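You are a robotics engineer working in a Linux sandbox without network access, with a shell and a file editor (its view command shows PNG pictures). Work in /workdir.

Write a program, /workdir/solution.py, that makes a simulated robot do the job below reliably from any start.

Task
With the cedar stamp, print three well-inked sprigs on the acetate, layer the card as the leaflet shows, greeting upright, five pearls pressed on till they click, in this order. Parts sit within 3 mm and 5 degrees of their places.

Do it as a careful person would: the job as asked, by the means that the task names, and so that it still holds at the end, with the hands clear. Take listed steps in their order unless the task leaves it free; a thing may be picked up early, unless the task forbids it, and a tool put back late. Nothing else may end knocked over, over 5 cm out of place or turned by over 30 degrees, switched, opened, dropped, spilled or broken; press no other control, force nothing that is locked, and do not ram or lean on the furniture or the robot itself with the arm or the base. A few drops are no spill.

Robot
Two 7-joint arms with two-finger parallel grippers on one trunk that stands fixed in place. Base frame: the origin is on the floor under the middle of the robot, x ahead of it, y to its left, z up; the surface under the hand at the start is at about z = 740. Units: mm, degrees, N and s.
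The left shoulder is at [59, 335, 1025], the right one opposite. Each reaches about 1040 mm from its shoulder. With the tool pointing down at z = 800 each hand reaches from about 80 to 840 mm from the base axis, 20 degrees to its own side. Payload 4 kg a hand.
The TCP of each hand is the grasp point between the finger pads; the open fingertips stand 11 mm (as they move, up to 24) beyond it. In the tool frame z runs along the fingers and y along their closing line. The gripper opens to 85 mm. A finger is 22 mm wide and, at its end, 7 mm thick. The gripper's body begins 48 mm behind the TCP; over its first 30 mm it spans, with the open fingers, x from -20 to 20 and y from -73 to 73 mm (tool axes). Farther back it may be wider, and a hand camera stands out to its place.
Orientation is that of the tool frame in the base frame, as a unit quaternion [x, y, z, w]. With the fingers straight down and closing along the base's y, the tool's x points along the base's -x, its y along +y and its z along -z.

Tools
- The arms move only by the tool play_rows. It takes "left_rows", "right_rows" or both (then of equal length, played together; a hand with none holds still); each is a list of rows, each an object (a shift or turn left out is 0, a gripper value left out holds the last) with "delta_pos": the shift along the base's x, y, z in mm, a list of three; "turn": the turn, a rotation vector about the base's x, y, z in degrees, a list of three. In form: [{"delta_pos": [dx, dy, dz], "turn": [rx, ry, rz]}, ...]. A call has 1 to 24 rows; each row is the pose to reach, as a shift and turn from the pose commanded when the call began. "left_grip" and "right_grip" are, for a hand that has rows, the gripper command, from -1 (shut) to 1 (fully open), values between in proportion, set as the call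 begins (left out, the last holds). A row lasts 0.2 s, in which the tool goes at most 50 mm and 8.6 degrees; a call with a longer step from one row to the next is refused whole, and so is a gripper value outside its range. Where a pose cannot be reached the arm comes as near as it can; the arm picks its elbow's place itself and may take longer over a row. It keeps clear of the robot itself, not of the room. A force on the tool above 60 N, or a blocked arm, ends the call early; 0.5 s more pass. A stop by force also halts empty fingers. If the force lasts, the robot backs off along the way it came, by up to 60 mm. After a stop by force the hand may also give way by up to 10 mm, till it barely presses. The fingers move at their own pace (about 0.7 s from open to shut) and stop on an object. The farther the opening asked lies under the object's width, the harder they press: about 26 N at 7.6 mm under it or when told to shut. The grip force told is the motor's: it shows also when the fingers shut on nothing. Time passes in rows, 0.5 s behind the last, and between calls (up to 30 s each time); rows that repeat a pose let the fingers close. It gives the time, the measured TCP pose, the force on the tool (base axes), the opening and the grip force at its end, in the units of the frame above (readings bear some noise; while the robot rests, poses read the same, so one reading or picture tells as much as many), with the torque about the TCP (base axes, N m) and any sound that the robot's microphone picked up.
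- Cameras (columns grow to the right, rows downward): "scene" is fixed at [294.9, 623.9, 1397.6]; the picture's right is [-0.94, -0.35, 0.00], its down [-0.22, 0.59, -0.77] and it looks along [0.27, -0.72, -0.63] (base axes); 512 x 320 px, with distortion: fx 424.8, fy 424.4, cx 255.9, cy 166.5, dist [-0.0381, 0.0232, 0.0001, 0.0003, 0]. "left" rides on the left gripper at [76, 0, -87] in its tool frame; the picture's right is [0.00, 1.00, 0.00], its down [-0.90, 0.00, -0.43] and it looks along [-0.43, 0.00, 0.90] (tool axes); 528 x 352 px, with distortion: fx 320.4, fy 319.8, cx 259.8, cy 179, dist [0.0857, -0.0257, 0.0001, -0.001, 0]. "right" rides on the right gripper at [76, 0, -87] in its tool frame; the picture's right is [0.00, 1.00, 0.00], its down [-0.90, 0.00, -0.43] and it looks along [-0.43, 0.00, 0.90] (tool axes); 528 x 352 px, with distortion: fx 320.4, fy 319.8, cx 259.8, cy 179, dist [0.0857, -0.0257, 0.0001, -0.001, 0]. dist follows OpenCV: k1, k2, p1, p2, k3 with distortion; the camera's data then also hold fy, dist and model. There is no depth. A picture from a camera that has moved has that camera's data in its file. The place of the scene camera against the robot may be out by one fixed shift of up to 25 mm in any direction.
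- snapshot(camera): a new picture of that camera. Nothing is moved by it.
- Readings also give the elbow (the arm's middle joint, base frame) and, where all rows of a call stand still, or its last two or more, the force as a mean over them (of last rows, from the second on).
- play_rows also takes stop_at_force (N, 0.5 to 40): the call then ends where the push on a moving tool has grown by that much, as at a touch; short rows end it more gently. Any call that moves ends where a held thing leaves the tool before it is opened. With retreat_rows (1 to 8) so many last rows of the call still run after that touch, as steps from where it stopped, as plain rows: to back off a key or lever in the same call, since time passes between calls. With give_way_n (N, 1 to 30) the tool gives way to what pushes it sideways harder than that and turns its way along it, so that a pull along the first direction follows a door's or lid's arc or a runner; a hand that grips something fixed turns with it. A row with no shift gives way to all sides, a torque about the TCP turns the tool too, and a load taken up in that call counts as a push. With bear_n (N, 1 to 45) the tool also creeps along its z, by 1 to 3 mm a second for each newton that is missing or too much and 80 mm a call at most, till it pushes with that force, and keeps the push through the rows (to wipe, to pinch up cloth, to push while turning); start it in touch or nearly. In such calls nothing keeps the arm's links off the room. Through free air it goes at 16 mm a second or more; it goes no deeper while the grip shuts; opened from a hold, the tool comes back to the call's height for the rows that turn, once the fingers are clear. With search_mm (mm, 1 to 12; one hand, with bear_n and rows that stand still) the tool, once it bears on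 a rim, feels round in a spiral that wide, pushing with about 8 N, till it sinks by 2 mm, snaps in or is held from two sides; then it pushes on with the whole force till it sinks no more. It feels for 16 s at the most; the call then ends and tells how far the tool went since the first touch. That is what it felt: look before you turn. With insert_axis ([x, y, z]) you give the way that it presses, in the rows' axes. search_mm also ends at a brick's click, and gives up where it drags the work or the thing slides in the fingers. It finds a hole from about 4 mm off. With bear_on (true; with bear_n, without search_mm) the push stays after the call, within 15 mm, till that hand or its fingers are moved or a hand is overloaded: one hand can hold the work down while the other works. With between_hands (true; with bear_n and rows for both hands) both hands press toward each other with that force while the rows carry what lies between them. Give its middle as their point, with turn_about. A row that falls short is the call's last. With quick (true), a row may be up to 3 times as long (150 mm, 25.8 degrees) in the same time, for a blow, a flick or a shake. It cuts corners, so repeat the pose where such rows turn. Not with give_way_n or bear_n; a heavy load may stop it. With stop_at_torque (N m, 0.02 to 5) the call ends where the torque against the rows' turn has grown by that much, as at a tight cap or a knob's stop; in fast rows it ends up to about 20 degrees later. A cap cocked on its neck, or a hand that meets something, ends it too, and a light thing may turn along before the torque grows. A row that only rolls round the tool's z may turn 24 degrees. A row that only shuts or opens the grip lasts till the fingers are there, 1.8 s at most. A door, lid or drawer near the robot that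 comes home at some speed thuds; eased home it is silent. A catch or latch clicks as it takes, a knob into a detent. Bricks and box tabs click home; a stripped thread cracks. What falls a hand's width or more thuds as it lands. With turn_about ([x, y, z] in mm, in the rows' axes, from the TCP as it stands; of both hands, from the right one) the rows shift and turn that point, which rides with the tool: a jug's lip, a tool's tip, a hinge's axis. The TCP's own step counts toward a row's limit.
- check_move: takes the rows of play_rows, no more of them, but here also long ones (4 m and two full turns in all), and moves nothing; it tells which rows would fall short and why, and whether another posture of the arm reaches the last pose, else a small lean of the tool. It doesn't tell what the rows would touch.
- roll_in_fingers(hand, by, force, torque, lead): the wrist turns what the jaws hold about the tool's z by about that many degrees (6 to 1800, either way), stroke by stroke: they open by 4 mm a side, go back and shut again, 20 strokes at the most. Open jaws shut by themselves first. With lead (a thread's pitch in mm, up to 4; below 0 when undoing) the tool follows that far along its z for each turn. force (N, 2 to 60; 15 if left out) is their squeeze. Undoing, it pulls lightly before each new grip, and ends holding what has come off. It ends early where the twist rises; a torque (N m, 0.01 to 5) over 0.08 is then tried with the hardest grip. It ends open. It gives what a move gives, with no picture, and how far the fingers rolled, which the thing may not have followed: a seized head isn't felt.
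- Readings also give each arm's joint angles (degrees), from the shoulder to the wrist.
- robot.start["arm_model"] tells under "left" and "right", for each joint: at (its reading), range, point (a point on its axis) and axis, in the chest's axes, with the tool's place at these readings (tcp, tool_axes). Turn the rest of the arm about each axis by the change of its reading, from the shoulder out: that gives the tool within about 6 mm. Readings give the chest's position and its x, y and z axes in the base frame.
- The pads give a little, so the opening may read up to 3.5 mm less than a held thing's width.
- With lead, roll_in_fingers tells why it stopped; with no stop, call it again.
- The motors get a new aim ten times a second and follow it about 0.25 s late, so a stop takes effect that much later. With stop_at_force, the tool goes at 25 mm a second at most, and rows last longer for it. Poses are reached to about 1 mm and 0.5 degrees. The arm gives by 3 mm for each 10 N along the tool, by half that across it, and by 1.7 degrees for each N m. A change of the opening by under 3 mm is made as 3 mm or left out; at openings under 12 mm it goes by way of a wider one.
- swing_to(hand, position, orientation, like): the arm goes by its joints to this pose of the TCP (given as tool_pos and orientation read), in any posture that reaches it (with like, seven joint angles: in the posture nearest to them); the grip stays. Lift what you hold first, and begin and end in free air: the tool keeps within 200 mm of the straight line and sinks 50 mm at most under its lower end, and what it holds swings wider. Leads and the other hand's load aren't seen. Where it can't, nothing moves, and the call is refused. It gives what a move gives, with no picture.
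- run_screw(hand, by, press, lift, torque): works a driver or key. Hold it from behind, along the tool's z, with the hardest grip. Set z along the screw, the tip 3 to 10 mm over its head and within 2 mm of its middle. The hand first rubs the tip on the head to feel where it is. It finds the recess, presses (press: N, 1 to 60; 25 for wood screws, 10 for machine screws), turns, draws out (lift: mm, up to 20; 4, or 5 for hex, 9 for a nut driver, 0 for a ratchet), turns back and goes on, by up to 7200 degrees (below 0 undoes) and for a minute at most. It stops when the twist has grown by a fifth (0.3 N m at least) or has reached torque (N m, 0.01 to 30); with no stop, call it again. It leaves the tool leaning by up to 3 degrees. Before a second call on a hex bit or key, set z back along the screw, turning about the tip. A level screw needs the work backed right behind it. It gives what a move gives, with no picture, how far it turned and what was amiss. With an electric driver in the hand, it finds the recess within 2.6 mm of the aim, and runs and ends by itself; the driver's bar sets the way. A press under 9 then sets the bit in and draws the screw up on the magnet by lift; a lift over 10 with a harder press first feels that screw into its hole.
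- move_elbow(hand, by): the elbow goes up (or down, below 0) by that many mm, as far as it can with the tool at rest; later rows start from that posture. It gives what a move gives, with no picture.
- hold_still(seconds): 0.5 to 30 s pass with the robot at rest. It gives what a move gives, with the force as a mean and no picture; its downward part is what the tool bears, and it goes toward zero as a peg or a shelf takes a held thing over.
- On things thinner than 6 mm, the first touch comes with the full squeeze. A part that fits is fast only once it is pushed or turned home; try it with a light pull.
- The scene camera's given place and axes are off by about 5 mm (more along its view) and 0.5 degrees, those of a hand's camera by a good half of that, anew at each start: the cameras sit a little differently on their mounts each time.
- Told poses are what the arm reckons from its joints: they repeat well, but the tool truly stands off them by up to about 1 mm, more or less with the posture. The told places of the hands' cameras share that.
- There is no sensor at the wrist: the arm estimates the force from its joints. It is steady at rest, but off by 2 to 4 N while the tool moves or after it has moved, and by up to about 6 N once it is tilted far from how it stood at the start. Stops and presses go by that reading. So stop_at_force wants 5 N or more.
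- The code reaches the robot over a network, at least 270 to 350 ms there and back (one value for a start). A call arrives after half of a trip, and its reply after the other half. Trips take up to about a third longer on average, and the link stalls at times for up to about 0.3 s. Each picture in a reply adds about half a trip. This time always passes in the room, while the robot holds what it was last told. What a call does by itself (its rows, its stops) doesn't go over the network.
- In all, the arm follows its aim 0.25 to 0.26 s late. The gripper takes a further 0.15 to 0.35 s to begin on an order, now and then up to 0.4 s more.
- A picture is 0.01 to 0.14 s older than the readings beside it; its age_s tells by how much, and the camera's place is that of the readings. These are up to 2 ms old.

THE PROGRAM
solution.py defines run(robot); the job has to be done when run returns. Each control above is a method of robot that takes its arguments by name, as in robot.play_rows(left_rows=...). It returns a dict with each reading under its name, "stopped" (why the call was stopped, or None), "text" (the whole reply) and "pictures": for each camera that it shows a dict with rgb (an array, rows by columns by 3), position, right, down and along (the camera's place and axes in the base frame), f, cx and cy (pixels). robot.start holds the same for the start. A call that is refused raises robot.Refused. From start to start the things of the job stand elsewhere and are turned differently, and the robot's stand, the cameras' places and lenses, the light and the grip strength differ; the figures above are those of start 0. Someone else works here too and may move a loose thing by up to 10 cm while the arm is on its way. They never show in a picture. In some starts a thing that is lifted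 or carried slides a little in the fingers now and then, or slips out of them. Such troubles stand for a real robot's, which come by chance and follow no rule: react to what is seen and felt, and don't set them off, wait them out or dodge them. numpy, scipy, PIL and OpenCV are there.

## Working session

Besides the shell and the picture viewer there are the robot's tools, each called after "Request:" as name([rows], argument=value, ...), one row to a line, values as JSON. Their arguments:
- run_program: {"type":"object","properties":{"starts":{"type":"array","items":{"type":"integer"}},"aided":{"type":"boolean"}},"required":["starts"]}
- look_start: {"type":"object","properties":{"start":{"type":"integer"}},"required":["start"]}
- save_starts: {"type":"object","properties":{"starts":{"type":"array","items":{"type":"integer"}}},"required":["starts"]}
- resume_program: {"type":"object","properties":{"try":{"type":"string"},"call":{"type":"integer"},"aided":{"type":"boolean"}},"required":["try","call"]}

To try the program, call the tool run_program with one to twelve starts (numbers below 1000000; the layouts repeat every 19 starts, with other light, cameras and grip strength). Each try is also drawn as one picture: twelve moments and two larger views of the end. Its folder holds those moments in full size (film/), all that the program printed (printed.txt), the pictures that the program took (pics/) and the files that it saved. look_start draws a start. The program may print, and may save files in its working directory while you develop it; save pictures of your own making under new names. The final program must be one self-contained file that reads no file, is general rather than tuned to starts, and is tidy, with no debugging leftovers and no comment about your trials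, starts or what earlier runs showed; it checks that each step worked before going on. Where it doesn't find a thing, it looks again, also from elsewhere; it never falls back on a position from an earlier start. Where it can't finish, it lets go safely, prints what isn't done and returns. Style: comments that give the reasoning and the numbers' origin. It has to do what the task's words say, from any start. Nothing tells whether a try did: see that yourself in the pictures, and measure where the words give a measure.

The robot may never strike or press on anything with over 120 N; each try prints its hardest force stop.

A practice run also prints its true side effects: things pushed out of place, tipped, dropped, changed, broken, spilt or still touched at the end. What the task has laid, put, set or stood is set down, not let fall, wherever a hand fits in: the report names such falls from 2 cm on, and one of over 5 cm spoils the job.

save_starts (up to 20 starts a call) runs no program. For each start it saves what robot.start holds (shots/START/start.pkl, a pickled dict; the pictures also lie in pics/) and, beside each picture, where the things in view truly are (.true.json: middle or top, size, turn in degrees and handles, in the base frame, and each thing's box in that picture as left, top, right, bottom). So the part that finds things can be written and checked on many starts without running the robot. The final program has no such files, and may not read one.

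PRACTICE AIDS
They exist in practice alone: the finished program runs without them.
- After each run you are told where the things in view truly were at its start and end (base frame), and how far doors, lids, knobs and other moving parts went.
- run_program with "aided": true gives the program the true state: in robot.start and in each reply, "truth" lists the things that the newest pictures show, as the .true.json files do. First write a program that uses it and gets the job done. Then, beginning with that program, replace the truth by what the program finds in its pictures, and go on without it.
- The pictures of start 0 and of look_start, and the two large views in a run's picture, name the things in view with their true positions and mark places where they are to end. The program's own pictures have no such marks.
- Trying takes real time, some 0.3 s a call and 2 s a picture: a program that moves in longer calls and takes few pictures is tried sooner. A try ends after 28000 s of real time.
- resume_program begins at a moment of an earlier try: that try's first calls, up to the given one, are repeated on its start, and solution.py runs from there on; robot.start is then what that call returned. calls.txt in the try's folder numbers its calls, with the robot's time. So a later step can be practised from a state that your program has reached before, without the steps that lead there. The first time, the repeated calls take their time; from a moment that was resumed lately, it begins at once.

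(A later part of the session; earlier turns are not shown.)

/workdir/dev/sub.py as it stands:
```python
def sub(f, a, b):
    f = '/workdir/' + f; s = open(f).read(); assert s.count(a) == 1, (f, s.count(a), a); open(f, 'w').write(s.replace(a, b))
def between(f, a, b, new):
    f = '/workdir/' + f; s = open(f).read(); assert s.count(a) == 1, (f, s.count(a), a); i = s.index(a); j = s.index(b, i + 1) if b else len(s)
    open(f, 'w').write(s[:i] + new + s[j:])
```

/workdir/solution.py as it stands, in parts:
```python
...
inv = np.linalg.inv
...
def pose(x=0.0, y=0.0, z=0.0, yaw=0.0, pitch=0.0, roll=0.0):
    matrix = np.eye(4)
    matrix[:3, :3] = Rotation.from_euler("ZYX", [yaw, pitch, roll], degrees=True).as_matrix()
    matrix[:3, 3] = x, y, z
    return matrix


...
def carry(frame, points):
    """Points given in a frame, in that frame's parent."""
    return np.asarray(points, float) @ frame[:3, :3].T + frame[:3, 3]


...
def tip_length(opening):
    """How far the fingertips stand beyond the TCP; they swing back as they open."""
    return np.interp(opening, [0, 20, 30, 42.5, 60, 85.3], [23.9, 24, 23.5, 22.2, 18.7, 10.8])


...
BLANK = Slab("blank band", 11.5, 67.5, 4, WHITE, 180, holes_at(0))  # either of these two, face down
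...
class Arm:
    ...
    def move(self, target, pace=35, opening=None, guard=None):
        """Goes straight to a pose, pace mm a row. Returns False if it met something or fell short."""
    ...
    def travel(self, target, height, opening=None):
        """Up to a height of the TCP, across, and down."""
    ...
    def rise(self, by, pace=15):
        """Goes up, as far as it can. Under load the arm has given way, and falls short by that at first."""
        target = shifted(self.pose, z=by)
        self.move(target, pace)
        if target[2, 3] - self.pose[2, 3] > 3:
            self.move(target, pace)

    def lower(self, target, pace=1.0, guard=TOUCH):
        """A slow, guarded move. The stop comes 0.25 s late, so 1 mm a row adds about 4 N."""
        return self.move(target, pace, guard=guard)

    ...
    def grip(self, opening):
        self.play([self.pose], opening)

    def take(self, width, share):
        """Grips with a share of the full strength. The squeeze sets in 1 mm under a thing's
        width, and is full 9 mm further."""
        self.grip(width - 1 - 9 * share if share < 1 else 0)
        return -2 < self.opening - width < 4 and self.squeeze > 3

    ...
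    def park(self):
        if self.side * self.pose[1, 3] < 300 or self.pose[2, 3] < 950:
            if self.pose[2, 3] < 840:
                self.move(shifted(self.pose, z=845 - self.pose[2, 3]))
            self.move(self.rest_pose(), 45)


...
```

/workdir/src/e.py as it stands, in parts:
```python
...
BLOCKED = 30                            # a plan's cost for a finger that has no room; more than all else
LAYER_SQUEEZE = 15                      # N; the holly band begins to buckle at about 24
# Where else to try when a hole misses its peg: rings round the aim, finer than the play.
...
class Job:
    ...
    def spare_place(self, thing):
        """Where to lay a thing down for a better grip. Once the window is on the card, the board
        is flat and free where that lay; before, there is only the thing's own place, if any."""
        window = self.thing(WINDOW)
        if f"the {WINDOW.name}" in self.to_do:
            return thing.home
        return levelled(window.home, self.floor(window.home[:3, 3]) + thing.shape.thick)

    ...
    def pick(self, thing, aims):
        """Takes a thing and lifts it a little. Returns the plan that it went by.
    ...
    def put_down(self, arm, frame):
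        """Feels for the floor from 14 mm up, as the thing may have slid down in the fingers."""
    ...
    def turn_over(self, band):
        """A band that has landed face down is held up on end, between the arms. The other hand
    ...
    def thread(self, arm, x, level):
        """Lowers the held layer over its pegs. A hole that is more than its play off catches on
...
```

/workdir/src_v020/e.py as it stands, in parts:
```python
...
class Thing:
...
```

```bash
cd /workdir && sed -n 400,800p src/e.py
```

```text
            arm.lower(start, 1.5)
            arm.settle(start, tolerance=1.5)
            arm.lower(end, 3, 12)
            arm.rise(HOVER)
        return bool(best.arm)

    def pick(self, thing, aims):
        """Takes a thing and lifts it a little. Returns the plan that it went by.

        aims() gives lists of choices for the thing as it lies. All but the first are detours,
        worth taking only to get round a blocked grip or the end of the arm's reach.
        """
        shape = thing.shape
        for _ in range(8):
            if not thing.known:
                self.search(thing)
            plans = [self.plan(thing, choices, rank > 0) for rank, choices in enumerate(aims())]
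            plan = plans[np.argmin([plan.cost + 8 * rank for rank, plan in enumerate(plans)])]
            if not plan.arm:
                raise Trouble(f"the {shape.name} lies out of reach")
            arm, expected = plan.arm, thing.frame
            self.take_over(arm)
            arm.travel(shifted(expected @ plan.grip, z=HOVER), self.over_board(80), plan.opening)
            pictures = [arm.look()]
            thing.known = self.spot(thing, pictures[0], 0.45)
            if not thing.known or (np.array(gap(expected, thing.frame)) > (10, 25 if thing.toppled else 10)).any():
                continue
            if plan.cost > BLOCKED / 2 and shape is not PEARL and self.push_clear(thing, min(plan.cost, BLOCKED)):
                continue
            free = arm.lower(shifted(thing.frame @ plan.grip, z=min(shape.thick + 12, 20)), 3)
            if free and self.look_closer(thing, pictures + [arm.look()]) and self.close_on(thing, plan):
                arm.rise(12, 4)
                return plan
            if thing.known:
                self.snags += [carry(thing.frame @ plan.grip, (0, side * (plan.opening / 2 + 4), -tip_length(plan.opening)))
                               for side in (-1, 1)]
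            arm.rise(HOVER)
        raise Trouble(f"the {shape.name} could not be gripped")

    def close_on(self, thing, plan):
        """The last 18 mm down, and the grip. False if the fingers meet something, or miss."""
        shape, arm, target = thing.shape, plan.arm, thing.frame @ plan.grip
        tips = carry(target, list(itertools.product((-9, 9), (-plan.span / 2, plan.span / 2), [-tip_length(plan.span)])))
        target = shifted(target, z=max(0, *(self.floor(tips) + 0.5 - tips[:, 2])))
        if not arm.settle(shifted(target, z=min(shape.thick + 6, 18)), tolerance=0.8):
            return False
        arm.lower(target, 1.5)
        if arm.pose[2, 3] - target[2, 3] > 2:  # a tip may stand on a rail, but not on the thing
            return False
        if not arm.take(plan.span, LAYER_SQUEEZE / self.strength if shape.holes else 1):
            arm.grip(plan.opening)
            return False
        arm.held, arm.hold = thing, inv(arm.pose) @ thing.frame
        thing.home = thing.frame if thing.home is None else thing.home
        self.strength = self.strength or arm.squeeze
        return True

    def bring(self, arm, frame, clearance):
        """Carries the held thing to a pose, with its underside that far over the board."""
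        target = frame @ inv(arm.hold)
        arm.travel(target, target[2, 3] + self.over_board(clearance) + arm.held.shape.thick - frame[2, 3])

    def put_down(self, arm, frame):
        """Feels for the floor from 14 mm up, as the thing may have slid down in the fingers."""
        thing = arm.held
        self.bring(arm, shifted(frame, z=14), 26 if thing.shape is STAMP else 48)
        arm.lower(shifted(frame @ inv(arm.hold), z=-9))
        arm.let_go(12)
        arm.rise(HOVER)
        thing.frame = frame

    def give_up(self):
        """Sets down whatever is held, right where it is, and takes the hands away."""
        for arm in self.arms:
            with contextlib.suppress(Trouble, self.refused):
                if arm.held:
                    arm.lower(shifted(arm.pose, z=-70), 2)
                    arm.let_go()
                    arm.rise(HOVER)
            with contextlib.suppress(self.refused):
                arm.park()

    # ---- printing

    def print_sprigs(self):
        places = [pose(x, y, FILM - WINDOW.thick, yaw) for x, y, yaw in SPRIGS]
        for _ in range(2):
            self.stamp_at([place @ pose(z=STAMP.thick) for place in places])
            picture = self.view_of(self.thing(WINDOW))
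            places = [place for place in places if not shows_print(picture, self.thing(WINDOW).frame @ place)]
            if not places:
                return
        raise Trouble("the stamp leaves no print")

    def stamp_at(self, places):
        """Inks the stamp afresh for each place on the window, prints there, and puts it back."""
        stamp, window, pad = self.thing(STAMP), self.thing(WINDOW), self.thing(PAD)

        def aims():
            home = [stamp.frame if stamp.home is None else stamp.home]
            sprigs = [] if stamp.fallen else [window.frame @ place for place in places]
            return [[home + sprigs], [home + sprigs[:1]]]

        for _ in range(10):
            for thing in (window, pad):
                if not thing.known:
                    self.search(thing)
            try:
                arm = self.pick(stamp, aims).arm
                # After a fall it may sit askew in the fingers, so it is first put back.
                if not stamp.fallen and self.learn_label(arm):
                    while places and self.ink(arm, pad) and self.press_sprig(arm, window, places[0]):
                        places.pop(0)
                self.put_down(arm, stamp.home)
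                stamp.fallen = False
                if not places:
                    return
            except Dropped as trouble:
                print(trouble)
        raise Trouble("the stamp could not be brought to print")

    def learn_label(self, arm):
        """Measures the stamp in the hand, and keeps its top's picture to notice any sliding."""
        picture = arm.look()
        fit = refine([picture], STAMP, picture.hand @ arm.hold)
        if fit:
            arm.hold = self.first_hold = inv(picture.hand) @ fit.frame
            self.label = Pattern.learn([picture], [fit.frame], 18, 14, 9)
        return bool(fit)

    def aim_stamp(self, arm, thing, place):
        """Brings the stamp to 6 mm over a pose on a thing, looking there and on the way. Returns
        the hand's pose at contact, or None if the thing is gone or the stamp has slid too far."""
        def contact(height=0):
            return shifted(thing.frame @ place @ inv(arm.hold), z=height)

        for _ in range(4):
            if not np.isfinite(arm.strain(contact())):
                return None
            self.bring(arm, shifted(thing.frame @ place, z=16), 26)
            moved = self.look_past_stamp(arm, thing)
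            if moved < 8 and arm.settle(contact(6), tolerance=0.6):
                moved = self.look_past_stamp(arm, thing)
                if moved < 2:
                    return contact()
            if np.isinf(moved):
                return None
        return None

    def look_past_stamp(self, arm, thing):
        """Measures the held stamp and the thing under it. Returns how far that lies from where
        it was taken to be (mm or degrees); infinitely far if either is not as it should be."""
        expected, picture = thing.frame, arm.look()
        if not self.measure_hold(arm, picture) or max(gap(self.first_hold, arm.hold)) > 3.5:
            return np.inf
        picture.hide(carry(picture.hand @ arm.hold, list(itertools.product((-21, 21), (-19, 19), (0, -STAMP.thick)))))
        thing.known = self.spot(thing, picture, 0.3)
        return max(gap(expected, thing.frame)) if thing.known else np.inf

    def ink(self, arm, pad):
        """Ink builds up dab by dab; four at 14 N fill the die without blotting it."""
        top = FELT + STAMP.thick
        turns = [pose(z=top, yaw=yaw) for yaw in (0, 90, 180, 270)]
        place = min(turns, key=lambda place: arm.strain(pad.frame @ place @ inv(arm.hold))
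                    + abs(arm.coordinates(pad.frame @ place @ inv(arm.hold))[5] - arm.coordinates(arm.pose)[5]) / 180)
        contact = self.aim_stamp(arm, pad, place)
        if contact is None:
            return False
        for along in (-9, -3, 3, 9):
            dab = shifted(contact, *(along * pad.frame[:3, 1]))
            arm.move(shifted(dab, z=5))
            if arm.lower(shifted(dab, z=-9)) or arm.pose[2, 3] - dab[2, 3] > 4:
                pad.known = False
                return False
            arm.bear(min(14, 0.6 * self.strength), 1.6)
            arm.rise(10, 7)
        return True

    def press_sprig(self, arm, window, place):
        """One print: 16 N for 4 s is firm, yet under the 22 N that slide the stamp in the fingers."""
        for inward in (0, 0.08):
            contact = self.aim_stamp(arm, window, shifted(place, *(-inward * place[:2, 3])))
            if contact is None:
                return False
            arm.settle(shifted(contact, z=6), tolerance=0.6)
            if arm.lower(shifted(contact, z=-9)):
                break
            if arm.pose[2, 3] - contact[2, 3] < 2:  # on the rim, the block would stand 3 mm higher
                arm.bear(min(16, 0.65 * self.strength), 4.8)
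                arm.rise(22, 4)
                return True
        window.known = False
        return False

    # ---- layers

    def lay(self, shape, x, level):
        """Puts a layer on its pegs. Returns its pose on the card, as both show in one picture."""
        thing, place = self.thing(shape), pose(x, 0, level + shape.thick)

        def aims():
            spare = self.spare_place(thing)
            tilt = tilt_of(thing.frame)
            leans = (0, -tilt, tilt) if tilt > 15 else (0,)  # held by two edges, it is let go aslant
            asides = [] if spare is None else [[spare @ pose(0, 0, 0, turn, lean)] for turn in (0, 180) for lean in leans]
            return [[[self.card.frame @ place]], asides]

        for _ in range(8):
            try:
                plan = self.pick(thing, aims)
                arm, goal, origin = plan.arm, plan.goals[0], thing.frame
                if gap(goal, self.card.frame @ place)[0] > 20:
                    self.put_down(arm, goal)
                elif not self.thread(arm, x, level):
                    self.put_down(arm, origin)
                else:
                    arm.let_go()
                    if self.is_seated(arm, thing, place):
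                        return inv(self.card.frame) @ thing.frame
                    thing.fallen = True
            except Dropped as trouble:
                print(trouble)
            except Lost:
                if not (thing.fallen and shape.marks):
                    raise
                with contextlib.suppress(Dropped):
                    self.turn_over(thing)
        raise Trouble(f"the {shape.name} does not go down on its pegs")

    def turn_over(self, band):
        """A band that has landed face down is held up on end, between the arms. The other hand
        takes it from the other side, a finger's width further along, and lays it down face up."""
        blank = Thing(BLANK, band.frame, fallen=True)
        giver = self.pick(blank, lambda: [[], [[]]]).arm
        taker = next(arm for arm in self.arms if arm is not giver)
        try:
            giver.rise(120, 25)
            lean = np.degrees(np.arctan(giver.hold[2, 1] / giver.hold[0, 1]))  # of the band in the fingers
            giver.travel(pose(470, 0, 1000, giver.side * 90, 90 + lean), 0)
            face = giver.pose @ giver.hold @ pose(z=-BLANK.thick, pitch=180)
            along = carry(inv(giver.hold), (0, 0, -tip_length(giver.opening)))[1]
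            spot = carry(face, (0, along - np.copysign(36, along), -BLANK.thick / 2))
            # The tips go 10 mm past its middle, which allows for a slant and for both arms' errors.
            target = pose(*spot, taker.side * 90, 90) @ pose(z=tip_length(BLANK.width) - 10)
            taker.travel(target @ pose(z=60), 0, BLANK.width + 24)
            taker.lower(target, 3)
            if not taker.take(giver.opening, LAYER_SQUEEZE / self.strength):
                taker.grip(BLANK.width + 24)
                taker.move(target @ pose(z=60))
                raise Trouble(f"the {band.shape.name} could not be turned over")
            taker.held, taker.hold = band, inv(taker.pose) @ face
            giver.let_go(24)
            giver.move(giver.pose @ pose(z=60))
        finally:
            band.frame = blank.frame
        giver.park()
        hand = self.spare_place(band) @ pose(z=tip_length(BLANK.width) - BLANK.thick, yaw=taker.side * 90)
        self.put_down(taker, hand @ pose(-taker.hold[0, 3]) @ taker.hold)

    def thread(self, arm, x, level):
        """Lowers the held layer over its pegs. A hole that is more than its play off catches on
        the peg's shoulder; the layer is then lifted, measured again and tried a little aside."""
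        shape = arm.held.shape

        def at(z, aside=(0, 0)):
            return self.card.frame @ pose(x + aside[0], aside[1], z + shape.thick)

        def height():
            return (inv(self.card.frame) @ arm.pose @ arm.hold)[2, 3] - shape.thick

        self.bring(arm, at(PIN_TOP + 6), CARD_THICK + PIN_TOP + 8)
        for aside in RETRIES:
            picture = arm.look()
            if not (self.measure_hold(arm, picture) and self.track_card(picture)):
                return False
            to_hand, holes = inv(arm.hold), carry(arm.hold, [(*hole, 0) for hole in shape.holes])
            arm.settle(at(PIN_TOP + 4, aside) @ to_hand, holes, 1)
            if arm.lower(at(SHOULDER + 2.5, aside) @ to_hand):
                arm.settle(at(SHOULDER + 2.5, aside) @ to_hand, holes)
                arm.lower(at(SHOULDER - 4, aside) @ to_hand, 0.8)
                if height() < SHOULDER - 2 and self.hangs_level(arm):
                    arm.lower(shifted(arm.pose, z=level - 2 - height()))
                    if height() < level + 10:  # a fingertip may land first; the pegs guide the rest
                        return True
            arm.rise(PIN_TOP + 6 - height(), 3)
        return False

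    def hangs_level(self, arm):
        """A layer that catches at one end tips in the fingers before the arm feels it."""
        self.measure_hold(arm, arm.look())
        return np.ptp(carry(arm.pose @ arm.hold, [(*hole, 0) for hole in arm.held.shape.holes])[:, 2]) < 2.8

    def is_seated(self, arm, thing, place):
        """Looks twice on the way up. The task allows 3 mm; no corner may be off by more than 2.5."""
        pictures = []
        for _ in range(2):
            arm.rise(HOVER / 2)
            pictures.append(arm.look())
        self.track_card(pictures[-1])
        goal = thing.frame = self.card.frame @ place
        corners = list(itertools.product((-thing.shape.half_x, thing.shape.half_x), (-56, 56), [0]))
        return self.look_closer(thing, pictures) and abs(carry(thing.frame, corners) - carry(goal, corners)).max() < 2.5

    # ---- pearls

    def set_pearls(self, holly):
        """Presses a pearl onto each peg, and one onto the pin of the holly band, whose pose on the card is given."""
        pearls = self.pearls()
        # The pin that is hardest to reach comes first, and gets the handiest pearl.
        places = [pose(*((x, y) if y else holly[:2, 3]), SHOULDER + PEARL_HIGH)
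                  for x, y in sorted(PINS, key=lambda pin: (-pin[0], pin[1]))]
        for place in places:
            pearl = min(pearls, key=lambda thing: (not thing.known, self.plan(thing, any_turn(self.card.frame @ place)).cost))
            pearls.remove(pearl)
            try:
                self.set_pearl(pearl, place)
            except Trouble as trouble:
                print(trouble)
                self.give_up()
        # A last look, from high enough to leave the hand well clear of the card.
        picture = self.view_from(self.arms[1], self.board @ pose(z=170, yaw=-90))
        missing = sum(colour_share(picture, PEARL, carry(self.card.frame @ place, grid(4, 4, 1, -PEARL_RADIUS))) < 0.4
                      for place in places)
        if missing:
            raise Trouble(f"{missing} of the pearls are not on")

    def set_pearl(self, pearl, place):
        spare = self.spare_place(pearl)

        def aims():
            if not pearl.toppled:
                return [any_turn(self.card.frame @ place), any_turn(spare)]
            # Let go within 30 degrees of upright, it rights itself. Else it is laid handier first.
            return [any_turn(spare, pose(pitch=-tilt)) for tilt in (15, 30)] + [any_turn(spare, ON_ITS_SIDE)]

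        for _ in range(10):
            try:
                plan = self.pick(pearl, aims)
                arm, goal = plan.arm, plan.goals[0]
                if gap(goal, spare)[0] > 20:
                    origin = pearl.frame
                    if self.press_pearl(arm, place @ pose(yaw=yaw_of(goal) - yaw_of(self.card.frame))):
                        arm.let_go()
                        arm.rise(HOVER)
                        pearl.frame = self.card.frame @ place
                        return
                    goal = origin
                self.put_down(arm, goal)
                pearl.known, pearl.fallen = False, True
            except Dropped as trouble:
                print(trouble)
        raise Trouble("a pearl does not click onto its pin")

    def press_pearl(self, arm, place):
        """A pearl slides freely over its pin and clicks at 6 to 10 N. Off centre it stands on
        the pin's tip, 8 mm higher; it is then tried a little aside."""
        rise = PIN_TOP - SHOULDER

        def hand_at(height, aside=(0, 0)):
            hand = self.card.frame @ pose(z=height) @ place @ inv(arm.hold)
            return shifted(hand, *carry(pose(yaw=yaw_of(hand)), (*aside, 0)))

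        self.bring(arm, self.card.frame @ pose(z=rise + 12) @ place, 48)
        for aside in PEARL_RETRIES:
            if abs(arm.opening - PEARL.width) > 1.2:  # it has slid down to its dome, or sits askew
                return False
            picture = arm.look()
            self.measure_hold(arm, picture)
            self.track_card(picture)
            arm.settle(hand_at(rise + 6, aside), [arm.hold[:3, 3]])
            arm.heard = ""
            arm.lower(hand_at(-2, aside), 0.8)
            height = arm.pose[2, 3] - hand_at(0)[2, 3]
            if height < rise / 2 and self.clicks(arm):
                return True
            arm.rise(hand_at(rise + 8)[2, 3] - arm.pose[2, 3], 4)
            if not rise / 2 <= height <= rise + 2.5:  # it is not held as it was thought to be
                return False
        return False

    @staticmethod
    def clicks(arm):
        """Presses ever harder until the pearl is heard to snap on; the arm gives 0.5 mm for each N."""
        for force in (13, 19, 26):
            arm.lower(shifted(arm.pose, z=-force * 0.8), force / 22, force)
            if "snap" in arm.heard or "click" in arm.heard:
                return True
        return False


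def run(robot):
    job = Job(robot)
    try:
        job.run()
    except (Trouble, robot.Refused) as trouble:
        print(f"{trouble}; not done: {', '.join(job.to_do)}")
        job.give_up()
```

```bash
cd /workdir && cat dev/hook.py dev/res.sh dev/x_res2.py dev/x_carry.py dev/summ.py dev/sub.py; ls dev runs | head -200
```

```text
# ======================= development wrapper
import pickle as _pk, time as _time, traceback as _tb
import warnings; warnings.simplefilter('ignore', UserWarning)
np.set_printoptions(suppress=True, precision=2, linewidth=200)
_log = open('dev.log', 'w'); _st = {'n': 0, 'truth': None, 'calls': 0, 'clock': 0}
def _L(*a): print(f"[{_st['calls']} t{_st['clock']:.0f}]", *a, file=_log, flush=True)
_KEY = {'blank band':' band','card back':'card back','green band':'green spacer','red band':'red ribbon','acetate window':'acetate','gold frame':'gold','holly band':'holly','greeting band':'greeting','stamp':'stamp','ink pad':'ink pad','pearl':'pearl'}
def _tr(shape, T):
    c = [t for t in _st['truth'] or [] if _KEY[shape.name] in t['name']]
    if not c: return ''
    t = min(c, key=lambda t: norm(np.array(t['centre'][:2]) - T[:2, 3]))
    return f"TRUE {t['centre']} y{t['yaw']+90} t{t['tilt']} z{t['foot_top_z']}"
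class _R:
    def __init__(s, r): s.r = r; s.start = r.start; s.Refused = r.Refused
    def __getattr__(s, k):
        def f(**kw):
            o = getattr(s.r, k)(**kw); _st['calls'] += 1
            if o.get('truth'): _st['truth'] = o['truth']
            _st['clock'] = o.get('clock', _st['clock']); _st['o'] = o
            if k == 'play_rows':
                h = 'left' if 'left_rows' in kw else 'right'
                ex = [l[:150] for l in o['text'].split('\n') if not l.startswith(('left_', 'right_', 'chest', 'clock')) and 'joints allow' not in l]
                _L('  .', h[0], len(kw[h + '_rows']), {a: b for a, b in kw.items() if 'rows' not in a} or '', o[h + '_tool_pos'], 'F', o[h + '_contact_force'], 'w', o[h + '_grip_width'], o[h + '_finger_force'], 'J7', o[h + '_joint angles'][6], ex or '')
            return o
        return f
_look = Arm.look
def _look2(s):
    p = _look(s); _st['n'] += 1
    _pk.dump({'data': _st['o']['pictures'][s.name], 'arm': s.name, 'tcp': s.pose[:3, 3], 'w': s.opening, 'cam': (s.camera.on_hand, s.camera.error, s.camera.wood, s.camera.offset), 'held': s.held and s.held.shape.name, 'hold': s.hold, 'truth': _st['o'].get('truth'), 'card': _st['job'].card.frame, 'things': [(t.shape.name, t.frame, t.known, t.fallen) for t in _st['job'].things]}, open(f"p{_st['n']:03d}.pkl", 'wb'))
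    _L('look', _st['n'], s.name); return p
Arm.look = _look2
def _wrap(cls, name, after):
    g = getattr(cls, name)
    def f(s, *a, **k):
        r = g(s, *a, **k); m = after(s, r, *a, **k)
        if m: _L(name, m)
        return r
    setattr(cls, name, f)
_last = {}
def _keep(name, owner=None):
    g = getattr(owner, name) if owner else globals()[name]
    def f(*a, **k):
        r = g(*a, **k); _last[name] = r; _last['n' + name] = _last.get('n' + name, 0) + 1; return r
    setattr(owner, name, f) if owner else globals().__setitem__(name, f)
_keep('fit_outline'); _keep('fit', Pattern)
def _q(n): f = _last.get(n); return f'm{f.match:.2f} s{f.seen:.2f}' if f else ''
def _v(T): return np.r_[T[:3, 3], Rotation.from_matrix(T[:3, :3]).as_euler('ZYX', degrees=True)]
_wrap(Job, 'get_bearings', lambda s, r: str([(t.shape.name) for t in s.things if not t.known]) + ' unknown')
_wrap(Job, 'view_from', lambda s, r, *a: None)
_wrap(Job, 'spot', lambda s, r, th, p, *a: (r or a) and f"{th.shape.name} {r} {_v(th.frame)} {_q('fit' if th.shape is STAMP else 'fit_outline')} {_tr(th.shape, th.frame)}")
_wrap(Job, 'calibrate_on_card', lambda s, r, arm: f"{arm.name} err {arm.camera.error} card {_v(s.card.frame)} wood {np.exp(arm.camera.wood)} spots {len(arm.camera.notes.spots)}")
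_wrap(Job, 'track_card', lambda s, r, p: f"{r} {_v(s.card.frame)} {_q('fit')} {_tr(CARD, s.card.frame)}")
_wrap(Job, 'measure_hold', lambda s, r, arm, p: f"{arm.held.shape.name} {r} {_v(arm.hold)} {_q('fit' if arm.held.shape is STAMP else 'fit_outline')} n{_last.get('nfit_outline')} at {_v(p.hand @ arm.hold)[:4]} {_tr(arm.held.shape, p.hand @ arm.hold)}")
_wrap(Job, 'plan', lambda s, r, th, c, m=False: None)
_wrap(Job, 'pick', lambda s, r, th, c: f"{th.shape.name} {r.arm.name} cost {r.cost:.1f} open {r.opening} hold {_v(r.arm.hold)} sq {r.arm.squeeze} goal {_v(r.goals[0]) if r.goals else ''}")
_wrap(Job, 'look_closer', lambda s, r, th, ps: f"{th.shape.name} {r} {_v(th.frame)} {_q('fit' if th.shape is STAMP else 'fit_outline')} {_tr(th.shape, th.frame)}")
_wrap(Job, 'is_seated', lambda s, r, p, th, pl: f"{th.shape.name} {r} {_v(inv(s.card.frame @ pl) @ th.frame)} {_q('fit_outline')} {_tr(th.shape, th.frame)}")
for _n in ('hangs_level', 'thread', 'press_pearl', 'ink', 'press_sprig', 'learn_label', 'close_on'): _wrap(Job, _n, lambda s, r, *a: f"=> {r}")
_wrap(Job, 'push_clear', lambda s, r, th, lim: f'PUSH {r} {lim:.1f} {_v(th.frame)}')
_wrap(Job, 'turn_over', lambda s, r, th: f'TURNED {_v(th.frame)} {_tr(th.shape, th.frame)}')
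_SH = {s.name: s for s in list(globals().values()) if isinstance(s, Slab)}
class _P(_pk.Pickler):
    def persistent_id(s, o): return o.name if isinstance(o, Slab) and _SH.get(o.name) is o else 'robot' if isinstance(o, _R) else 'refused' if isinstance(o, type) and issubclass(o, Exception) else ('class', o.__name__) if isinstance(o, type) and globals().get(o.__name__) is o and o.__module__ == Job.__module__ else None
_srch = Job.search
def _search2(s, th):
    if th.fallen: _P(open(f"job{_st['calls']:04d}.pkl", 'wb')).dump(s)
    return _srch(s, th)
Job.search = _search2
def _resume(robot, path):
    class U(_pk.Unpickler):
        def persistent_load(s, k): return robot if k == 'robot' else robot.Refused if k == 'refused' else globals()[k[1]] if isinstance(k, tuple) else _SH[k]
    J = _st['job'] = U(open(path, 'rb')).load(); [a.read(robot.start) for a in J.arms]
    return J
_wrap(Job, 'search', lambda s, r, th: 'SEARCHED ' + th.shape.name)
_sp = shows_print
def shows_print(picture, frame):
    points = grid(19, 16, 0.5); colours, seen = picture.colours(carry(frame, points)); w = colours[..., 1] + colours[..., 2]
    r = _sp(picture, frame); _L('print', r, seen.mean(), w[seen & (sprig(points, 1) > 0.5)].mean() - np.median(w[seen & (sprig(points, 2) < 0.3)])); return r
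_wrap(Arm, 'settle', lambda s, r, *a, **k: not r and '=> False')
_wrap(Job, 'put_down', lambda s, r, arm, T: f'PUT DOWN {_v(T)}')
_init = Job.__init__
def _init2(s, r): _st['job'] = s; _init(s, r)
Job.__init__ = _init2
_DROP = {}; _dropped = {}; _rng = np.random.default_rng()
_play = Arm.play
def _play2(s, frames, opening=None, guard=None):
    if s.held and not guard and opening is None and s.held.shape.name in _DROP and gap(s.pose, frames[-1])[0] > 8:
        p, most = _DROP[s.held.shape.name]
        hit = np.nonzero(_rng.random(len(frames)) < p)[0]
        if len(hit) and _dropped.get(id(s.held), 0) < most:
            _dropped[id(s.held)] = _dropped.get(id(s.held), 0) + 1; k = int(hit[0]); t = s.held
            if k > 1: _play(s, frames[:k - 1])
            try: _play(s, frames[max(k - 1, 0):k + 2], s.opening + 5); _play(s, [s.pose])
            finally: _L('FORCED DROP', t.shape.name, _v(s.pose @ s.hold))
    return _play(s, frames, opening, guard)
Arm.play = _play2
_run = run
def run(robot):
    try: _run(_R(robot))
    except Exception: _L(_tb.format_exc()); raise
    _L('END cpu', _time.process_time())
_wrap(Job, 'look_past_stamp', lambda s, r, arm, th: f'{th.shape.name} moved {r:.2f}')
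#!/bin/sh
cd /workdir; ./build.sh dev; sed "s/RUN/$1/g; s/CALL/$2/g" dev/x_res.py >> solution.py
_lay0 = Job.search
def _quick(s, th):
    if th.shape.marks and not _st.get('skipped'):
        _st['skipped'] = 1; raise Lost('skipped')
    return _lay0(s, th)
Job.search = _quick
_ONCE = {}; _WHAT = {'green band': 1, 'red band': 1, 'acetate window': 1, 'gold frame': 1, 'holly band': 1, 'greeting band': 1}
_move = Arm.move
def _move2(s, target, pace=35, opening=None, guard=None):
    t = s.held
    if t and not guard and norm((target - s.pose)[:2, 3]) > 30 and _ONCE.get(id(t), 0) < _WHAT.get(t.shape.name, 0):
        _ONCE[id(t)] = _ONCE.get(id(t), 0) + 1; f = _rng.uniform(0.15, 0.95)
        a = s.coordinates(s.pose); st = a + f * (s.coordinates(target) - a)
        _move(s, from_vector([*st[:5], 0]) @ pose(yaw=st[5]), pace)
        _L('FORCED DROP', t.shape.name, f'{f:.2f}', _v(s.pose @ s.hold))
        try: _play(s, [s.pose], s.opening + 8); _play(s, [s.pose])
        except Dropped: _move(s, shifted(target, z=3)); raise
    return _move(s, target, pace, opening, guard)
Arm.move = _move2
def _nostamp(s):
    st = s.thing(STAMP); s.put_down(s.pick(st, lambda: [[[st.frame]]]).arm, st.home)
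Job.print_sprigs = _nostamp
_set_pearls = Job.set_pearls
Job.set_pearls = lambda s, h: s.view_from(s.arms[1], s.board @ pose(z=170, yaw=-90))
import sys, re, glob
for d in sys.argv[1:]:
  for d in sorted(glob.glob(f'/workdir/runs/{d}*')):
    L = open(d + '/dev.log').read().split('\n')
    pr = [l for l in open(d + '/printed.txt').read().split('\n') if l and not l.startswith('done:')]
    ev = [l for l in L if '  . ' not in l]
    def c(k): return sum(k in l for l in ev)
    print('==', d.split('/')[-1], ev[-2][:40], f"picks {c('] pick ')} holds {c('measure_hold')} tracks {c('track_card')} searches {c('SEARCHED')}", pr)
    for l in ev:
        m = re.search(r' m(\d\.\d\d) s', l)
        if 'False' in l or 'None' in l or ('SEARCHED' in l and 'greeting' not in l) or 'FORCED' in l or 'PUSH' in l or ('PUT DOWN' in l and ' 76' not in l) or ('] pick' in l and float(l.split('cost ')[1].split()[0]) > 7) or 'Error' in l or ("unknown" in l and '[] unk' not in l and "['greeting band'] unk" not in l) or (m and float(m[1]) < 0.78 and ('measure_hold' in l or 'is_seated' in l)): print('  ', l[:200])
    for l in L:
        if '  . ' in l and ('reach' in l or 'thud' in l or 'left the' in l or 'above 60' in l or 'blocked' in l or 'leaves' in l): print('  ', l[:260])
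def sub(f, a, b):
    f = '/workdir/' + f; s = open(f).read(); assert s.count(a) == 1, (f, s.count(a), a); open(f, 'w').write(s.replace(a, b))
def between(f, a, b, new):
    f = '/workdir/' + f; s = open(f).read(); assert s.count(a) == 1, (f, s.count(a), a); i = s.index(a); j = s.index(b, i + 1) if b else len(s)
    open(f, 'w').write(s[:i] + new + s[j:])
dev:
col.py
e1.py
e2.py
e3.py
e4.py
e5.py
ed1.py
ed2.py
ed3.py
ed4.py
ed5.py
ed6.py
hook.py
leaf.py
lib0.py
m1.py
m2.py
m3.py
mont.py
res.sh
sh.py
sub.py
summ.py
t0.py
t1.py
t2.py
t3.py
t3j.py
t4.py
t5.py
t6.py
t7.py
t8.py
t9.py
t_a.py
t_dim.py
t_z.py
u1.py
u2.py
u3.py
u4.py
u5.py
v0.py
w1.py
w2.py
w3.py
w4.py
w5.py
x_carry.py
x_drop.py
x_grip.py
x_ink.py
x_noise.py
x_pearl.py
x_res.py
x_res2.py
x_resume.py
x_settle.py
x_stamp.py
z1.py
z2.py

runs:
002_start0
003_start0
004_start0
005_start0
006_start0
007_start0
008_start0
009_start0
010_start18
010_start2
010_start6
011_start0
012_start0
013_start0
014_start0
015_start0
016_start0
016_start1
016_start2
016_start3
017_start1
017_start2
018_start1
019_start1
019_start2
019_start3
019_start4
020_start2
020_start5
020_start6
020_start7
020_start8
020_start9
021_start7
022_start3
023_start3
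024_start3
025_start10
025_start11
026_start12
026_start13
026_start14
026_start15
026_start16
026_start17
027_start10
027_start12
028_start0
028_start2
028_start4
028_start8
029_start15
029_start2
029_start21
029_start4
030_start10
030_start4
030_start8
031_start1
031_start3
031_start5
031_start7
032_start22
032_start23
032_start24
032_start25
032_start26
032_start27
032_start28
032_start29
033_start22
034_start22
035_start22
036_start0
036_start1
036_start2
036_start3
036_start6
036_start9
037_start30
037_start31
037_start32
037_start33
037_start34
037_start35
037_start36
037_start37
037_start38
037_start39
037_start40
037_start41
038_start3
039_start0
```

```bash
cd /workdir && cut -c1-190 runs/039_start0/dev.log | head -90; cat dev/x_res.py; cat dev/w4.py
```

```text
[247 t431]   . r 1  [676.1, -92.7, 846.5] F [-1.4, 0.3, -0.5] w 40.1 0.2 J7 70.5 
[248 t433]   . r 3 {'right_grip': 1.0} [620.6, -89.9, 926.2] F [-0.8, -0.7, -0.2] w 85.3 0.1 J7 63.3 
[249 t433] look 1 right
[249 t433] spot blank band True [712.56 -90.94 758.54  -0.41  -5.12   1.94] m0.76 s1.00 TRUE [717.0, -91.0, 751.0] y-1.0 t142 z[740.0, 763.0]
[249 t433] search SEARCHED blank band
[250 t438]   . r 4 {'right_grip': -0.3411764705882353} [711.3, -92.4, 832.7] F [-0.3, -0.2, 1.0] w 27.5 0.1 J7 66.4 
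[251 t438] look 2 right
[251 t438] spot blank band True [714.12 -91.1  756.6   -1.02 -28.18   0.14] m0.81 s1.00 TRUE [717.0, -91.0, 751.0] y-1.0 t142 z[740.0, 763.0]
[252 t440]   . r 4 {'right_grip': -0.36662154618724496} [717.0, -51.4, 829.5] F [-1.6, 0.2, 0.0] w 27.9 0.0 J7 76.1 
[253 t440] look 3 right
[253 t440] spot blank band True [714.16 -90.67 756.66  -1.97 -28.52   2.41] m0.87 s0.62 TRUE [717.0, -91.0, 751.0] y-1.0 t142 z[740.0, 763.0]
[254 t448]   . r 22 {'right_grip': -1.0} [711.2, -157.8, 825.7] F [-0.9, 1.3, 0.7] w 0.0 21.2 J7 -74.7 
[255 t449]   . r 3 {'right_grip': -1.0} [711.2, -172.4, 826.9] F [-0.4, 0.6, 0.4] w 0.0 21.0 J7 -95.3 
[256 t450]   . r 1 {'right_grip': -1.0} [711.8, -173.4, 800.6] F [-0.7, 0.3, 0.4] w 0.0 20.6 J7 -95.0 
[257 t455]   . r 20 {'stop_at_force': 6} [710.3, -172.8, 771.4] F [0.7, 0.5, 0.8] w 0.0 20.9 J7 -94.3 
[258 t458]   . r 10 {'stop_at_force': 12} [713.3, -143.4, 770.7] F [-0.6, -1.0, 0.6] w 0.0 20.8 J7 -97.2 
[259 t460]   . r 4  [713.0, -143.5, 826.0] F [-0.3, 0.9, 2.1] w 0.0 20.7 J7 -98.1 
[259 t460] push_clear PUSH True 21.2 [715.01 -65.68 755.57  -1.97 -28.52   2.41]
[260 t465]   . r 22 {'right_grip': -0.3521046553222178} [714.9, -78.6, 828.5] F [-1.2, -0.1, -0.4] w 27.9 0.0 J7 49.8 
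[261 t467]   . r 3 {'right_grip': -0.3521046553222178} [714.7, -69.9, 828.1] F [-0.8, 0.1, 0.6] w 27.9 0.1 J7 69.2 
[262 t467] look 4 right
[262 t467] spot blank band True [715.15 -64.76 757.54  -2.25 -30.21   0.94] m0.79 s1.00 TRUE [718.0, -65.0, 751.0] y-2.0 t142 z[740.0, 763.0]
[263 t471]   . r 13 {'stop_at_force': 6} [713.9, -68.7, 790.5] F [-0.9, 0.5, 2.2] w 27.9 0.1 J7 67.4 
[264 t471] look 5 right
[264 t471] look_closer blank band True [715.18 -64.87 757.37  -2.17 -30.52   0.74] m0.77 s1.00 TRUE [718.0, -65.0, 751.0] y-2.0 t142 z[740.0, 763.0]
[265 t473]   . r 2 {'stop_at_force': 6} [714.3, -68.1, 785.5] F [0.0, 0.1, 1.8] w 27.9 0.2 J7 67.0 
[266 t475]   . r 7 {'stop_at_force': 6} [714.1, -68.3, 775.3] F [-0.5, 0.8, 2.1] w 27.9 0.1 J7 67.1 
[267 t477]   . r 1 {'right_grip': -0.616879203273694} [714.4, -68.6, 777.0] F [0.1, 0.0, 2.1] w 17.3 2.1 J7 67.4 
[268 t478]   . r 1 {'right_grip': -0.3521046553222178} [713.9, -67.9, 775.5] F [-1.7, -0.5, 2.0] w 27.5 0.1 J7 67.3 
[268 t478] close_on => False
[269 t480]   . r 4  [714.3, -68.2, 829.3] F [-0.8, 0.0, -0.2] w 27.5 0.1 J7 67.0 
[270 t482]   . r 3 {'right_grip': -0.3416232740852102} [713.3, -41.5, 831.7] F [-1.9, 0.6, 0.9] w 27.9 0.0 J7 54.8 
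[271 t482] look 6 right
[271 t482] spot blank band True [714.63 -63.16 759.74  -2.69 -34.09   2.13] m0.80 s0.89 TRUE [718.0, -65.0, 751.0] y-2.0 t142 z[740.0, 763.0]
[272 t486]   . r 13 {'stop_at_force': 6} [710.6, -40.9, 794.2] F [-1.0, -0.4, 1.6] w 27.9 0.0 J7 50.7 
[273 t486] look 7 right
[273 t486] look_closer blank band True [714.84 -64.38 756.93  -1.96 -33.9    0.57] m0.83 s0.91 TRUE [718.0, -65.0, 751.0] y-2.0 t142 z[740.0, 763.0]
[274 t488]   . r 3 {'stop_at_force': 6} [712.0, -40.9, 785.7] F [-1.0, -0.5, 0.7] w 27.5 0.0 J7 51.0 
[275 t490]   . r 7 {'stop_at_force': 6} [712.1, -40.9, 776.2] F [0.8, 0.2, 2.1] w 27.5 0.0 J7 50.7 
[276 t492]   . r 1 {'right_grip': -0.6063978220366865} [711.1, -41.1, 774.9] F [-0.6, -0.4, 2.6] w 21.8 12.0 J7 50.4 
[276 t492] close_on => True
[277 t493]   . r 3  [712.1, -40.7, 787.6] F [0.6, 0.0, -0.2] w 21.8 12.0 J7 50.8 
[277 t493] pick blank band right cost 10.6 open 27.981010851378567 hold [ 20.63  -0.11 -21.29  87.09 -19.59   8.25] sq 12.0 goal 
[278 t495]   . r 5  [711.7, -41.3, 906.9] F [-0.9, -0.1, -0.6] w 21.8 12.0 J7 54.7 
[279 t499]   . r 13  [470.4, 0.7, 1000.7] F [-2.3, 1.4, 1.0] w 21.8 12.2 J7 124.0 
[280 t503]   . l 13 {'left_grip': 0.10588235294117654} [470.7, 95.3, 961.7] F [2.4, 0.4, -2.8] w 46.9 0.0 J7 162.6 
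[281 t508]   . l 21 {'stop_at_force': 6} [469.4, 34.3, 961.5] F [4.5, 0.5, -1.7] w 46.9 0.0 J7 165.5 
[282 t510]   . l 1 {'left_grip': -0.6341863126573586} [470.2, 34.6, 961.7] F [3.3, 0.9, -1.8] w 22.1 15.5 J7 165.3 
[283 t512]   . r 1 {'right_grip': 0.10588235294117654} [470.5, 0.3, 1000.8] F [-2.0, 0.3, 1.0] w 47.3 0.0 J7 124.0 
[284 t513]   . r 2  [470.6, -59.4, 1008.7] F [-2.7, 1.8, 0.6] w 47.3 0.0 J7 122.7 
[285 t516]   . r 11  [449.4, -409.6, 1000.4] F [-1.5, 1.1, 0.5] w 47.3 0.0 J7 87.7 
[286 t519]   . l 12  [542.3, 125.2, 810.2] F [1.3, 0.2, -0.8] w 22.1 15.3 J7 82.7 
[287 t520]   . l 1  [540.5, 124.8, 784.2] F [0.5, -1.1, 0.8] w 22.1 15.2 J7 83.5 
[288 t525]   . l 22 {'stop_at_force': 6} [540.2, 125.6, 770.4] F [2.0, 0.1, 1.3] w 22.1 15.6 J7 83.7 ["stopped in row 18 (left hand): the force on the tool changed by as much as was asked; t
[289 t526]   . l 1 {'left_grip': -0.17647058823529416} [541.1, 126.0, 770.5] F [1.9, -0.2, 0.2] w 34.7 0.0 J7 84.2 
[290 t528]   . l 4  [540.8, 125.1, 825.0] F [0.6, 0.8, -1.1] w 34.7 0.0 J7 82.0 
[290 t528] put_down PUT DOWN [ 542.51  109.73  758.04 -179.96  -19.76    0.33]
[290 t528] turn_over TURNED [ 542.51  109.73  758.04 -179.96  -19.76    0.33] TRUE [538.0, 111.0, 752.0] y180.0 t0 z[746.0, 758.0]
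[291 t529]   . l 1  [540.3, 125.8, 846.8] F [1.0, 0.4, 0.9] w 34.7 0.0 J7 81.2 
[292 t531]   . l 4 {'left_grip': 1.0} [621.2, 130.1, 925.3] F [1.2, -0.6, -2.1] w 85.3 0.1 J7 80.3 
[293 t531] look 8 left
[293 t531] spot holly band True [538.41 111.35 748.95 179.64   2.84   0.2 ] m1.00 s1.00 TRUE [538.0, 111.0, 752.0] y180.0 t0 z[746.0, 758.0]
[293 t531] search SEARCHED holly band
[294 t535]   . l 8  [450.9, 409.1, 1000.1] F [0.9, 0.1, 1.1] w 85.3 0.2 J7 110.3 
[295 t540]   . r 16 {'right_grip': -0.17647058823529416} [538.0, 111.6, 826.1] F [-2.3, -0.1, 0.6] w 35.4 0.0 J7 30.6 
[296 t542]   . r 1 {'right_grip': -0.17647058823529416} [537.6, 111.3, 823.5] F [-0.7, 0.2, 1.0] w 35.4 0.0 J7 31.0 
[297 t542] look 9 right
[297 t542] spot holly band True [537.58 110.77 749.27 179.54  -0.59   0.46] m1.00 s1.00 TRUE [538.0, 111.0, 752.0] y180.0 t0 z[746.0, 758.0]
[298 t546]   . r 13 {'stop_at_force': 6} [537.2, 111.0, 784.1] F [0.0, -1.3, 1.2] w 35.4 0.0 J7 31.8 
[299 t546] look 10 right
[299 t546] look_closer holly band True [537.62 110.78 749.42 179.55   0.     0.  ] m1.00 s1.00 TRUE [538.0, 111.0, 752.0] y180.0 t0 z[746.0, 758.0]
[300 t548]   . r 2 {'stop_at_force': 6} [537.3, 110.7, 780.5] F [-0.2, 0.1, 1.8] w 35.4 0.2 J7 32.0 
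[301 t550]   . r 7 {'stop_at_force': 6} [538.1, 111.4, 770.6] F [-1.0, 0.9, 2.9] w 35.4 0.1 J7 32.0 
[302 t552]   . r 1 {'right_grip': -0.6059510185397116} [538.1, 111.4, 770.6] F [-0.8, 1.4, 2.0] w 22.4 15.2 J7 32.0 
[302 t552] close_on => True
[303 t554]   . r 3  [538.7, 111.3, 783.1] F [-0.9, 0.4, 0.3] w 22.4 15.4 J7 32.3 
[303 t554] pick holly band right cost 0.0 open 35.0 hold [  0.68  -0.48 -21.18 -90.04   0.     0.16] sq 15.4 goal [675.61 -90.2  772.62   0.01   0.    -0.01]
[304 t555]   . r 1  [538.0, 110.5, 814.1] F [-0.8, 0.3, 0.1] w 22.4 14.7 J7 32.9 
[305 t560]   . r 22  [664.3, -73.6, 816.0] F [-1.1, 1.0, 0.8] w 22.4 15.3 J7 -96.7 
[306 t561]   . r 2  [674.9, -89.7, 815.3] F [-1.1, -0.1, 0.7] w 22.4 15.7 J7 -108.6 
[307 t562]   . r 1  [674.6, -92.4, 812.7] F [-0.8, 0.0, 1.0] w 22.4 15.4 J7 -108.6 
[308 t562] look 11 right
[308 t562] measure_hold holly band True [  0.74   0.12 -20.81 -90.12  -0.1    0.56] m0.96 s0.76 n31 at [674.5  -91.25 792.24  -0.14] TRUE [675.0, -92.0, 795.0] y0.0 t1 z[789.0, 801.0]
[308 t562] track_card True [618.66 -90.21 750.84   0.24   0.01   0.  ] m0.45 s0.36 TRUE [619.0, -90.0, 764.0] y0.0 t0 z[746.0, 782.0]
[309 t564]   . r 1 {'stop_at_force': 6} [674.9, -90.3, 810.5] F [-0.6, -1.7, 0.8] w 22.4 14.6 J7 -108.6 
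[310 t567]   . r 10 {'stop_at_force': 6} [675.0, -90.0, 801.5] F [-0.8, -0.1, 2.1] w 22.4 14.9 J7 -108.5 
[311 t568]   . r 1 {'stop_at_force': 6} [675.1, -89.9, 801.6] F [-0.8, 0.0, 2.1] w 22.4 15.4 J7 -108.5 
[312 t569]   . r 1 {'stop_at_force': 6} [675.5, -91.0, 801.4] F [-1.5, 0.3, 1.8] w 22.4 15.9 J7 -108.4 
[313 t570]   . r 1 {'stop_at_force': 6} [673.7, -90.9, 801.2] F [-1.2, -0.4, 1.3] w 22.4 15.5 J7 -108.9 
[314 t571]   . r 1 {'stop_at_force': 6} [675.6, -90.2, 801.2] F [-0.1, 0.3, -0.7] w 22.4 15.1 J7 -108.8 
def _run(robot):
    J = _resume(robot, '/workdir/runs/RUN/jobCALL.pkl'); _st['calls'] = int('CALL')
    t = [t for t in J.things if t.fallen and not t.known][0]
    try: J.lay(*[l for l in LAYERS if l[0] is t.shape][0]); print('laid', t.shape.name)
    except Trouble as e: print('FAILED', e); J.give_up()
from t3j import *
cases=[('036_start3',72,'038_start3',range(1,9),S.GREEN_BAND),('036_start6',71,'036_start6',range(18,21),S.GREEN_BAND),('036_start0',246,'039_start0',range(1,8),S.BLANK),('036_start9',257,'036_start9',[55],S.BLANK)]
for jr,call,run,ns,shape in cases:
    J=job(jr,call); band=[t for t in J.things if t.fallen and not t.known][0]; f0=band.frame
    for n in ns:
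        p=load(run,n); th=S.Thing(shape,f0,fallen=True); t0=time.time()
        ok=J.spot(th,p,0.45); f=S.refine([p],shape,th.frame,0.3,True) if ok else None
        print(run,n,ok,v(th.frame),f and f'{f.match:.2f}',f'{time.time()-t0:.1f}s',[(t['centre'],t['yaw'],t['tilt']) for t in p.d['truth'] if band.shape.name[:5] in t['name'] and 'band' in t['name']])
```

```bash
cd /workdir/dev && cat > ed7.py <<'EOF'
from sub import *
between('src/e.py', '    def turn_over(self, band):', '    def thread(self', '''    def turn_over(self, band):
        """A band that has landed face down is held up between the arms. The other hand takes
        it from the other side, a finger's width further along, and lays it down face up."""
        blank = Thing(BLANK, band.frame, fallen=True)
        giver = self.pick(blank, lambda: [[], [[]]]).arm
        taker = next(arm for arm in self.arms if arm is not giver)
        lean = np.degrees(np.arctan(giver.hold[2, 1] / giver.hold[0, 1]))  # of the band in the fingers
        giver.rise(120, 25)
        giver.travel(MEETING @ pose(yaw=giver.side * 90, pitch=90 + lean), 0)
        face = giver.pose @ giver.hold @ pose(z=-BLANK.thick, pitch=180)
        along = carry(inv(giver.hold), (0, 0, -tip_length(giver.opening)))[1]
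        target = MEETING @ pose(yaw=taker.side * 90, pitch=90)
        target[:3, 3] = carry(face, (0, along - np.copysign(36, along), -BLANK.thick / 2))
        # The tips go 10 mm past its middle, which allows for a slant and for both arms' errors.
        target = target @ pose(z=tip_length(BLANK.width) - 10)
        taker.travel(target @ pose(z=60), 0, BLANK.width + 24)
        taker.lower(target, 3)
        if taker.take(giver.opening, LAYER_SQUEEZE / self.strength):
            taker.held, taker.hold = band, inv(taker.pose) @ face
            holder, idle = taker, giver
        else:
            holder, idle = giver, taker
        idle.held = None
        idle.grip(BLANK.width + 24)
        idle.move(idle.pose @ pose(z=60))
        idle.park()
        hand = self.spare_place(band) @ pose(z=tip_length(BLANK.width) - BLANK.thick, yaw=holder.side * 90)
        self.put_down(holder, hand @ pose(-holder.hold[0, 3]) @ holder.hold)
        band.frame = (band if holder is taker else blank).frame

''')
sub('src/e.py', '''LAYER_SQUEEZE = 15 ''', '''MEETING = pose(470, 0, 1000, pitch=-40)  # for a hand-over: there neither wrist is near its stop
LAYER_SQUEEZE = 15 ''')
EOF
python ed7.py; cd ..; dev/res.sh 036_start1 0414; cat dev/x_res2.py >> solution.py; ls runs/036_start1/job* runs/036_start9/job*
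```

```text
1800 solution.py
runs/036_start1/job0069.pkl
runs/036_start1/job0146.pkl
runs/036_start1/job0192.pkl
runs/036_start1/job0237.pkl
runs/036_start1/job0275.pkl
runs/036_start1/job0334.pkl
runs/036_start1/job0414.pkl
runs/036_start9/job0069.pkl
runs/036_start9/job0107.pkl
runs/036_start9/job0150.pkl
runs/036_start9/job0210.pkl
runs/036_start9/job0257.pkl
```

Request:
resume_program(try="036_start1", call=414, aided=true)

```text
start 1: the program ran to its end; ended at 857 s after 72 calls; force stops 0; side effects: none; picture: runs/040_start1/film.png
truly, at the start (base frame, mm): cedar stamp middle [670.0, 165.0, 758.0], turned -90.0 degrees; framed acetate window middle [540.0, 110.0, 750.0], turned -90.0 degrees; red ribbon band middle [660.0, -290.0, 757.0], turned -90.0 degrees; green spacer band middle [738.0, -290.0, 757.0], turned -90.0 degrees; gold card frame middle [540.0, -290.0, 757.0], turned -90.0 degrees; cream greeting band middle [495.0, -90.0, 757.0], turned -90.0 degrees; white holly band middle [742.0, -90.0, 761.0], turned -90.0 degrees; large red pearl middle [740.0, 40.0, 754.0], turned -90.0 degrees; large red pearl middle [675.0, 40.0, 754.0], turned -90.0 degrees; large red pearl middle [740.0, 98.0, 754.0], turned -90.0 degrees; large red pearl middle [675.0, 98.0, 754.0], turned -90.0 degrees; large red pearl middle [699.0, 294.0, 748.0], turned -145.0 degrees; music paper card back middle [620.0, -90.0, 764.0], turned -90.0 degrees; card project board middle [620.0, -90.0, 755.0], turned -90.0 degrees; green ink pad middle [565.0, 290.0, 748.0], turned -90.0 degrees; card leaflet middle [914.0, -98.0, 873.0], turned -92.0 degrees
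truly, at the end (base frame, mm): cedar stamp middle [672.0, 165.0, 758.0], turned -89.0 degrees; framed acetate window middle [619.0, -90.0, 762.0], turned -89.0 degrees; red ribbon band middle [571.0, -91.0, 756.0], turned -89.0 degrees; green spacer band middle [670.0, -89.0, 754.0], turned -88.0 degrees; gold card frame middle [619.0, -91.0, 769.0], turned -89.0 degrees; cream greeting band middle [562.0, -91.0, 774.0], turned -89.0 degrees; white holly band middle [675.0, -89.0, 775.0], turned -89.0 degrees; large red pearl middle [740.0, 40.0, 754.0], turned -90.0 degrees; large red pearl middle [675.0, 40.0, 754.0], turned -90.0 degrees; large red pearl middle [740.0, 98.0, 754.0], turned -90.0 degrees; large red pearl middle [675.0, 98.0, 754.0], turned -90.0 degrees; large red pearl middle [699.0, 294.0, 748.0], turned -145.0 degrees; music paper card back middle [618.0, -90.0, 766.0], turned -89.0 degrees; card project board middle [620.0, -90.0, 755.0], turned -90.0 degrees; red napkin middle [564.0, -545.0, 757.0], its own corners [[629.0, -448.0, 745.0], [587.0, -514.0, 740.0], [487.0, -640.0, 741.0], [609.0, -533.0, 778.0]], 28% lying open; card leaflet middle [914.0, -98.0, 873.0], turned -92.0 degrees
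laid greeting band
```

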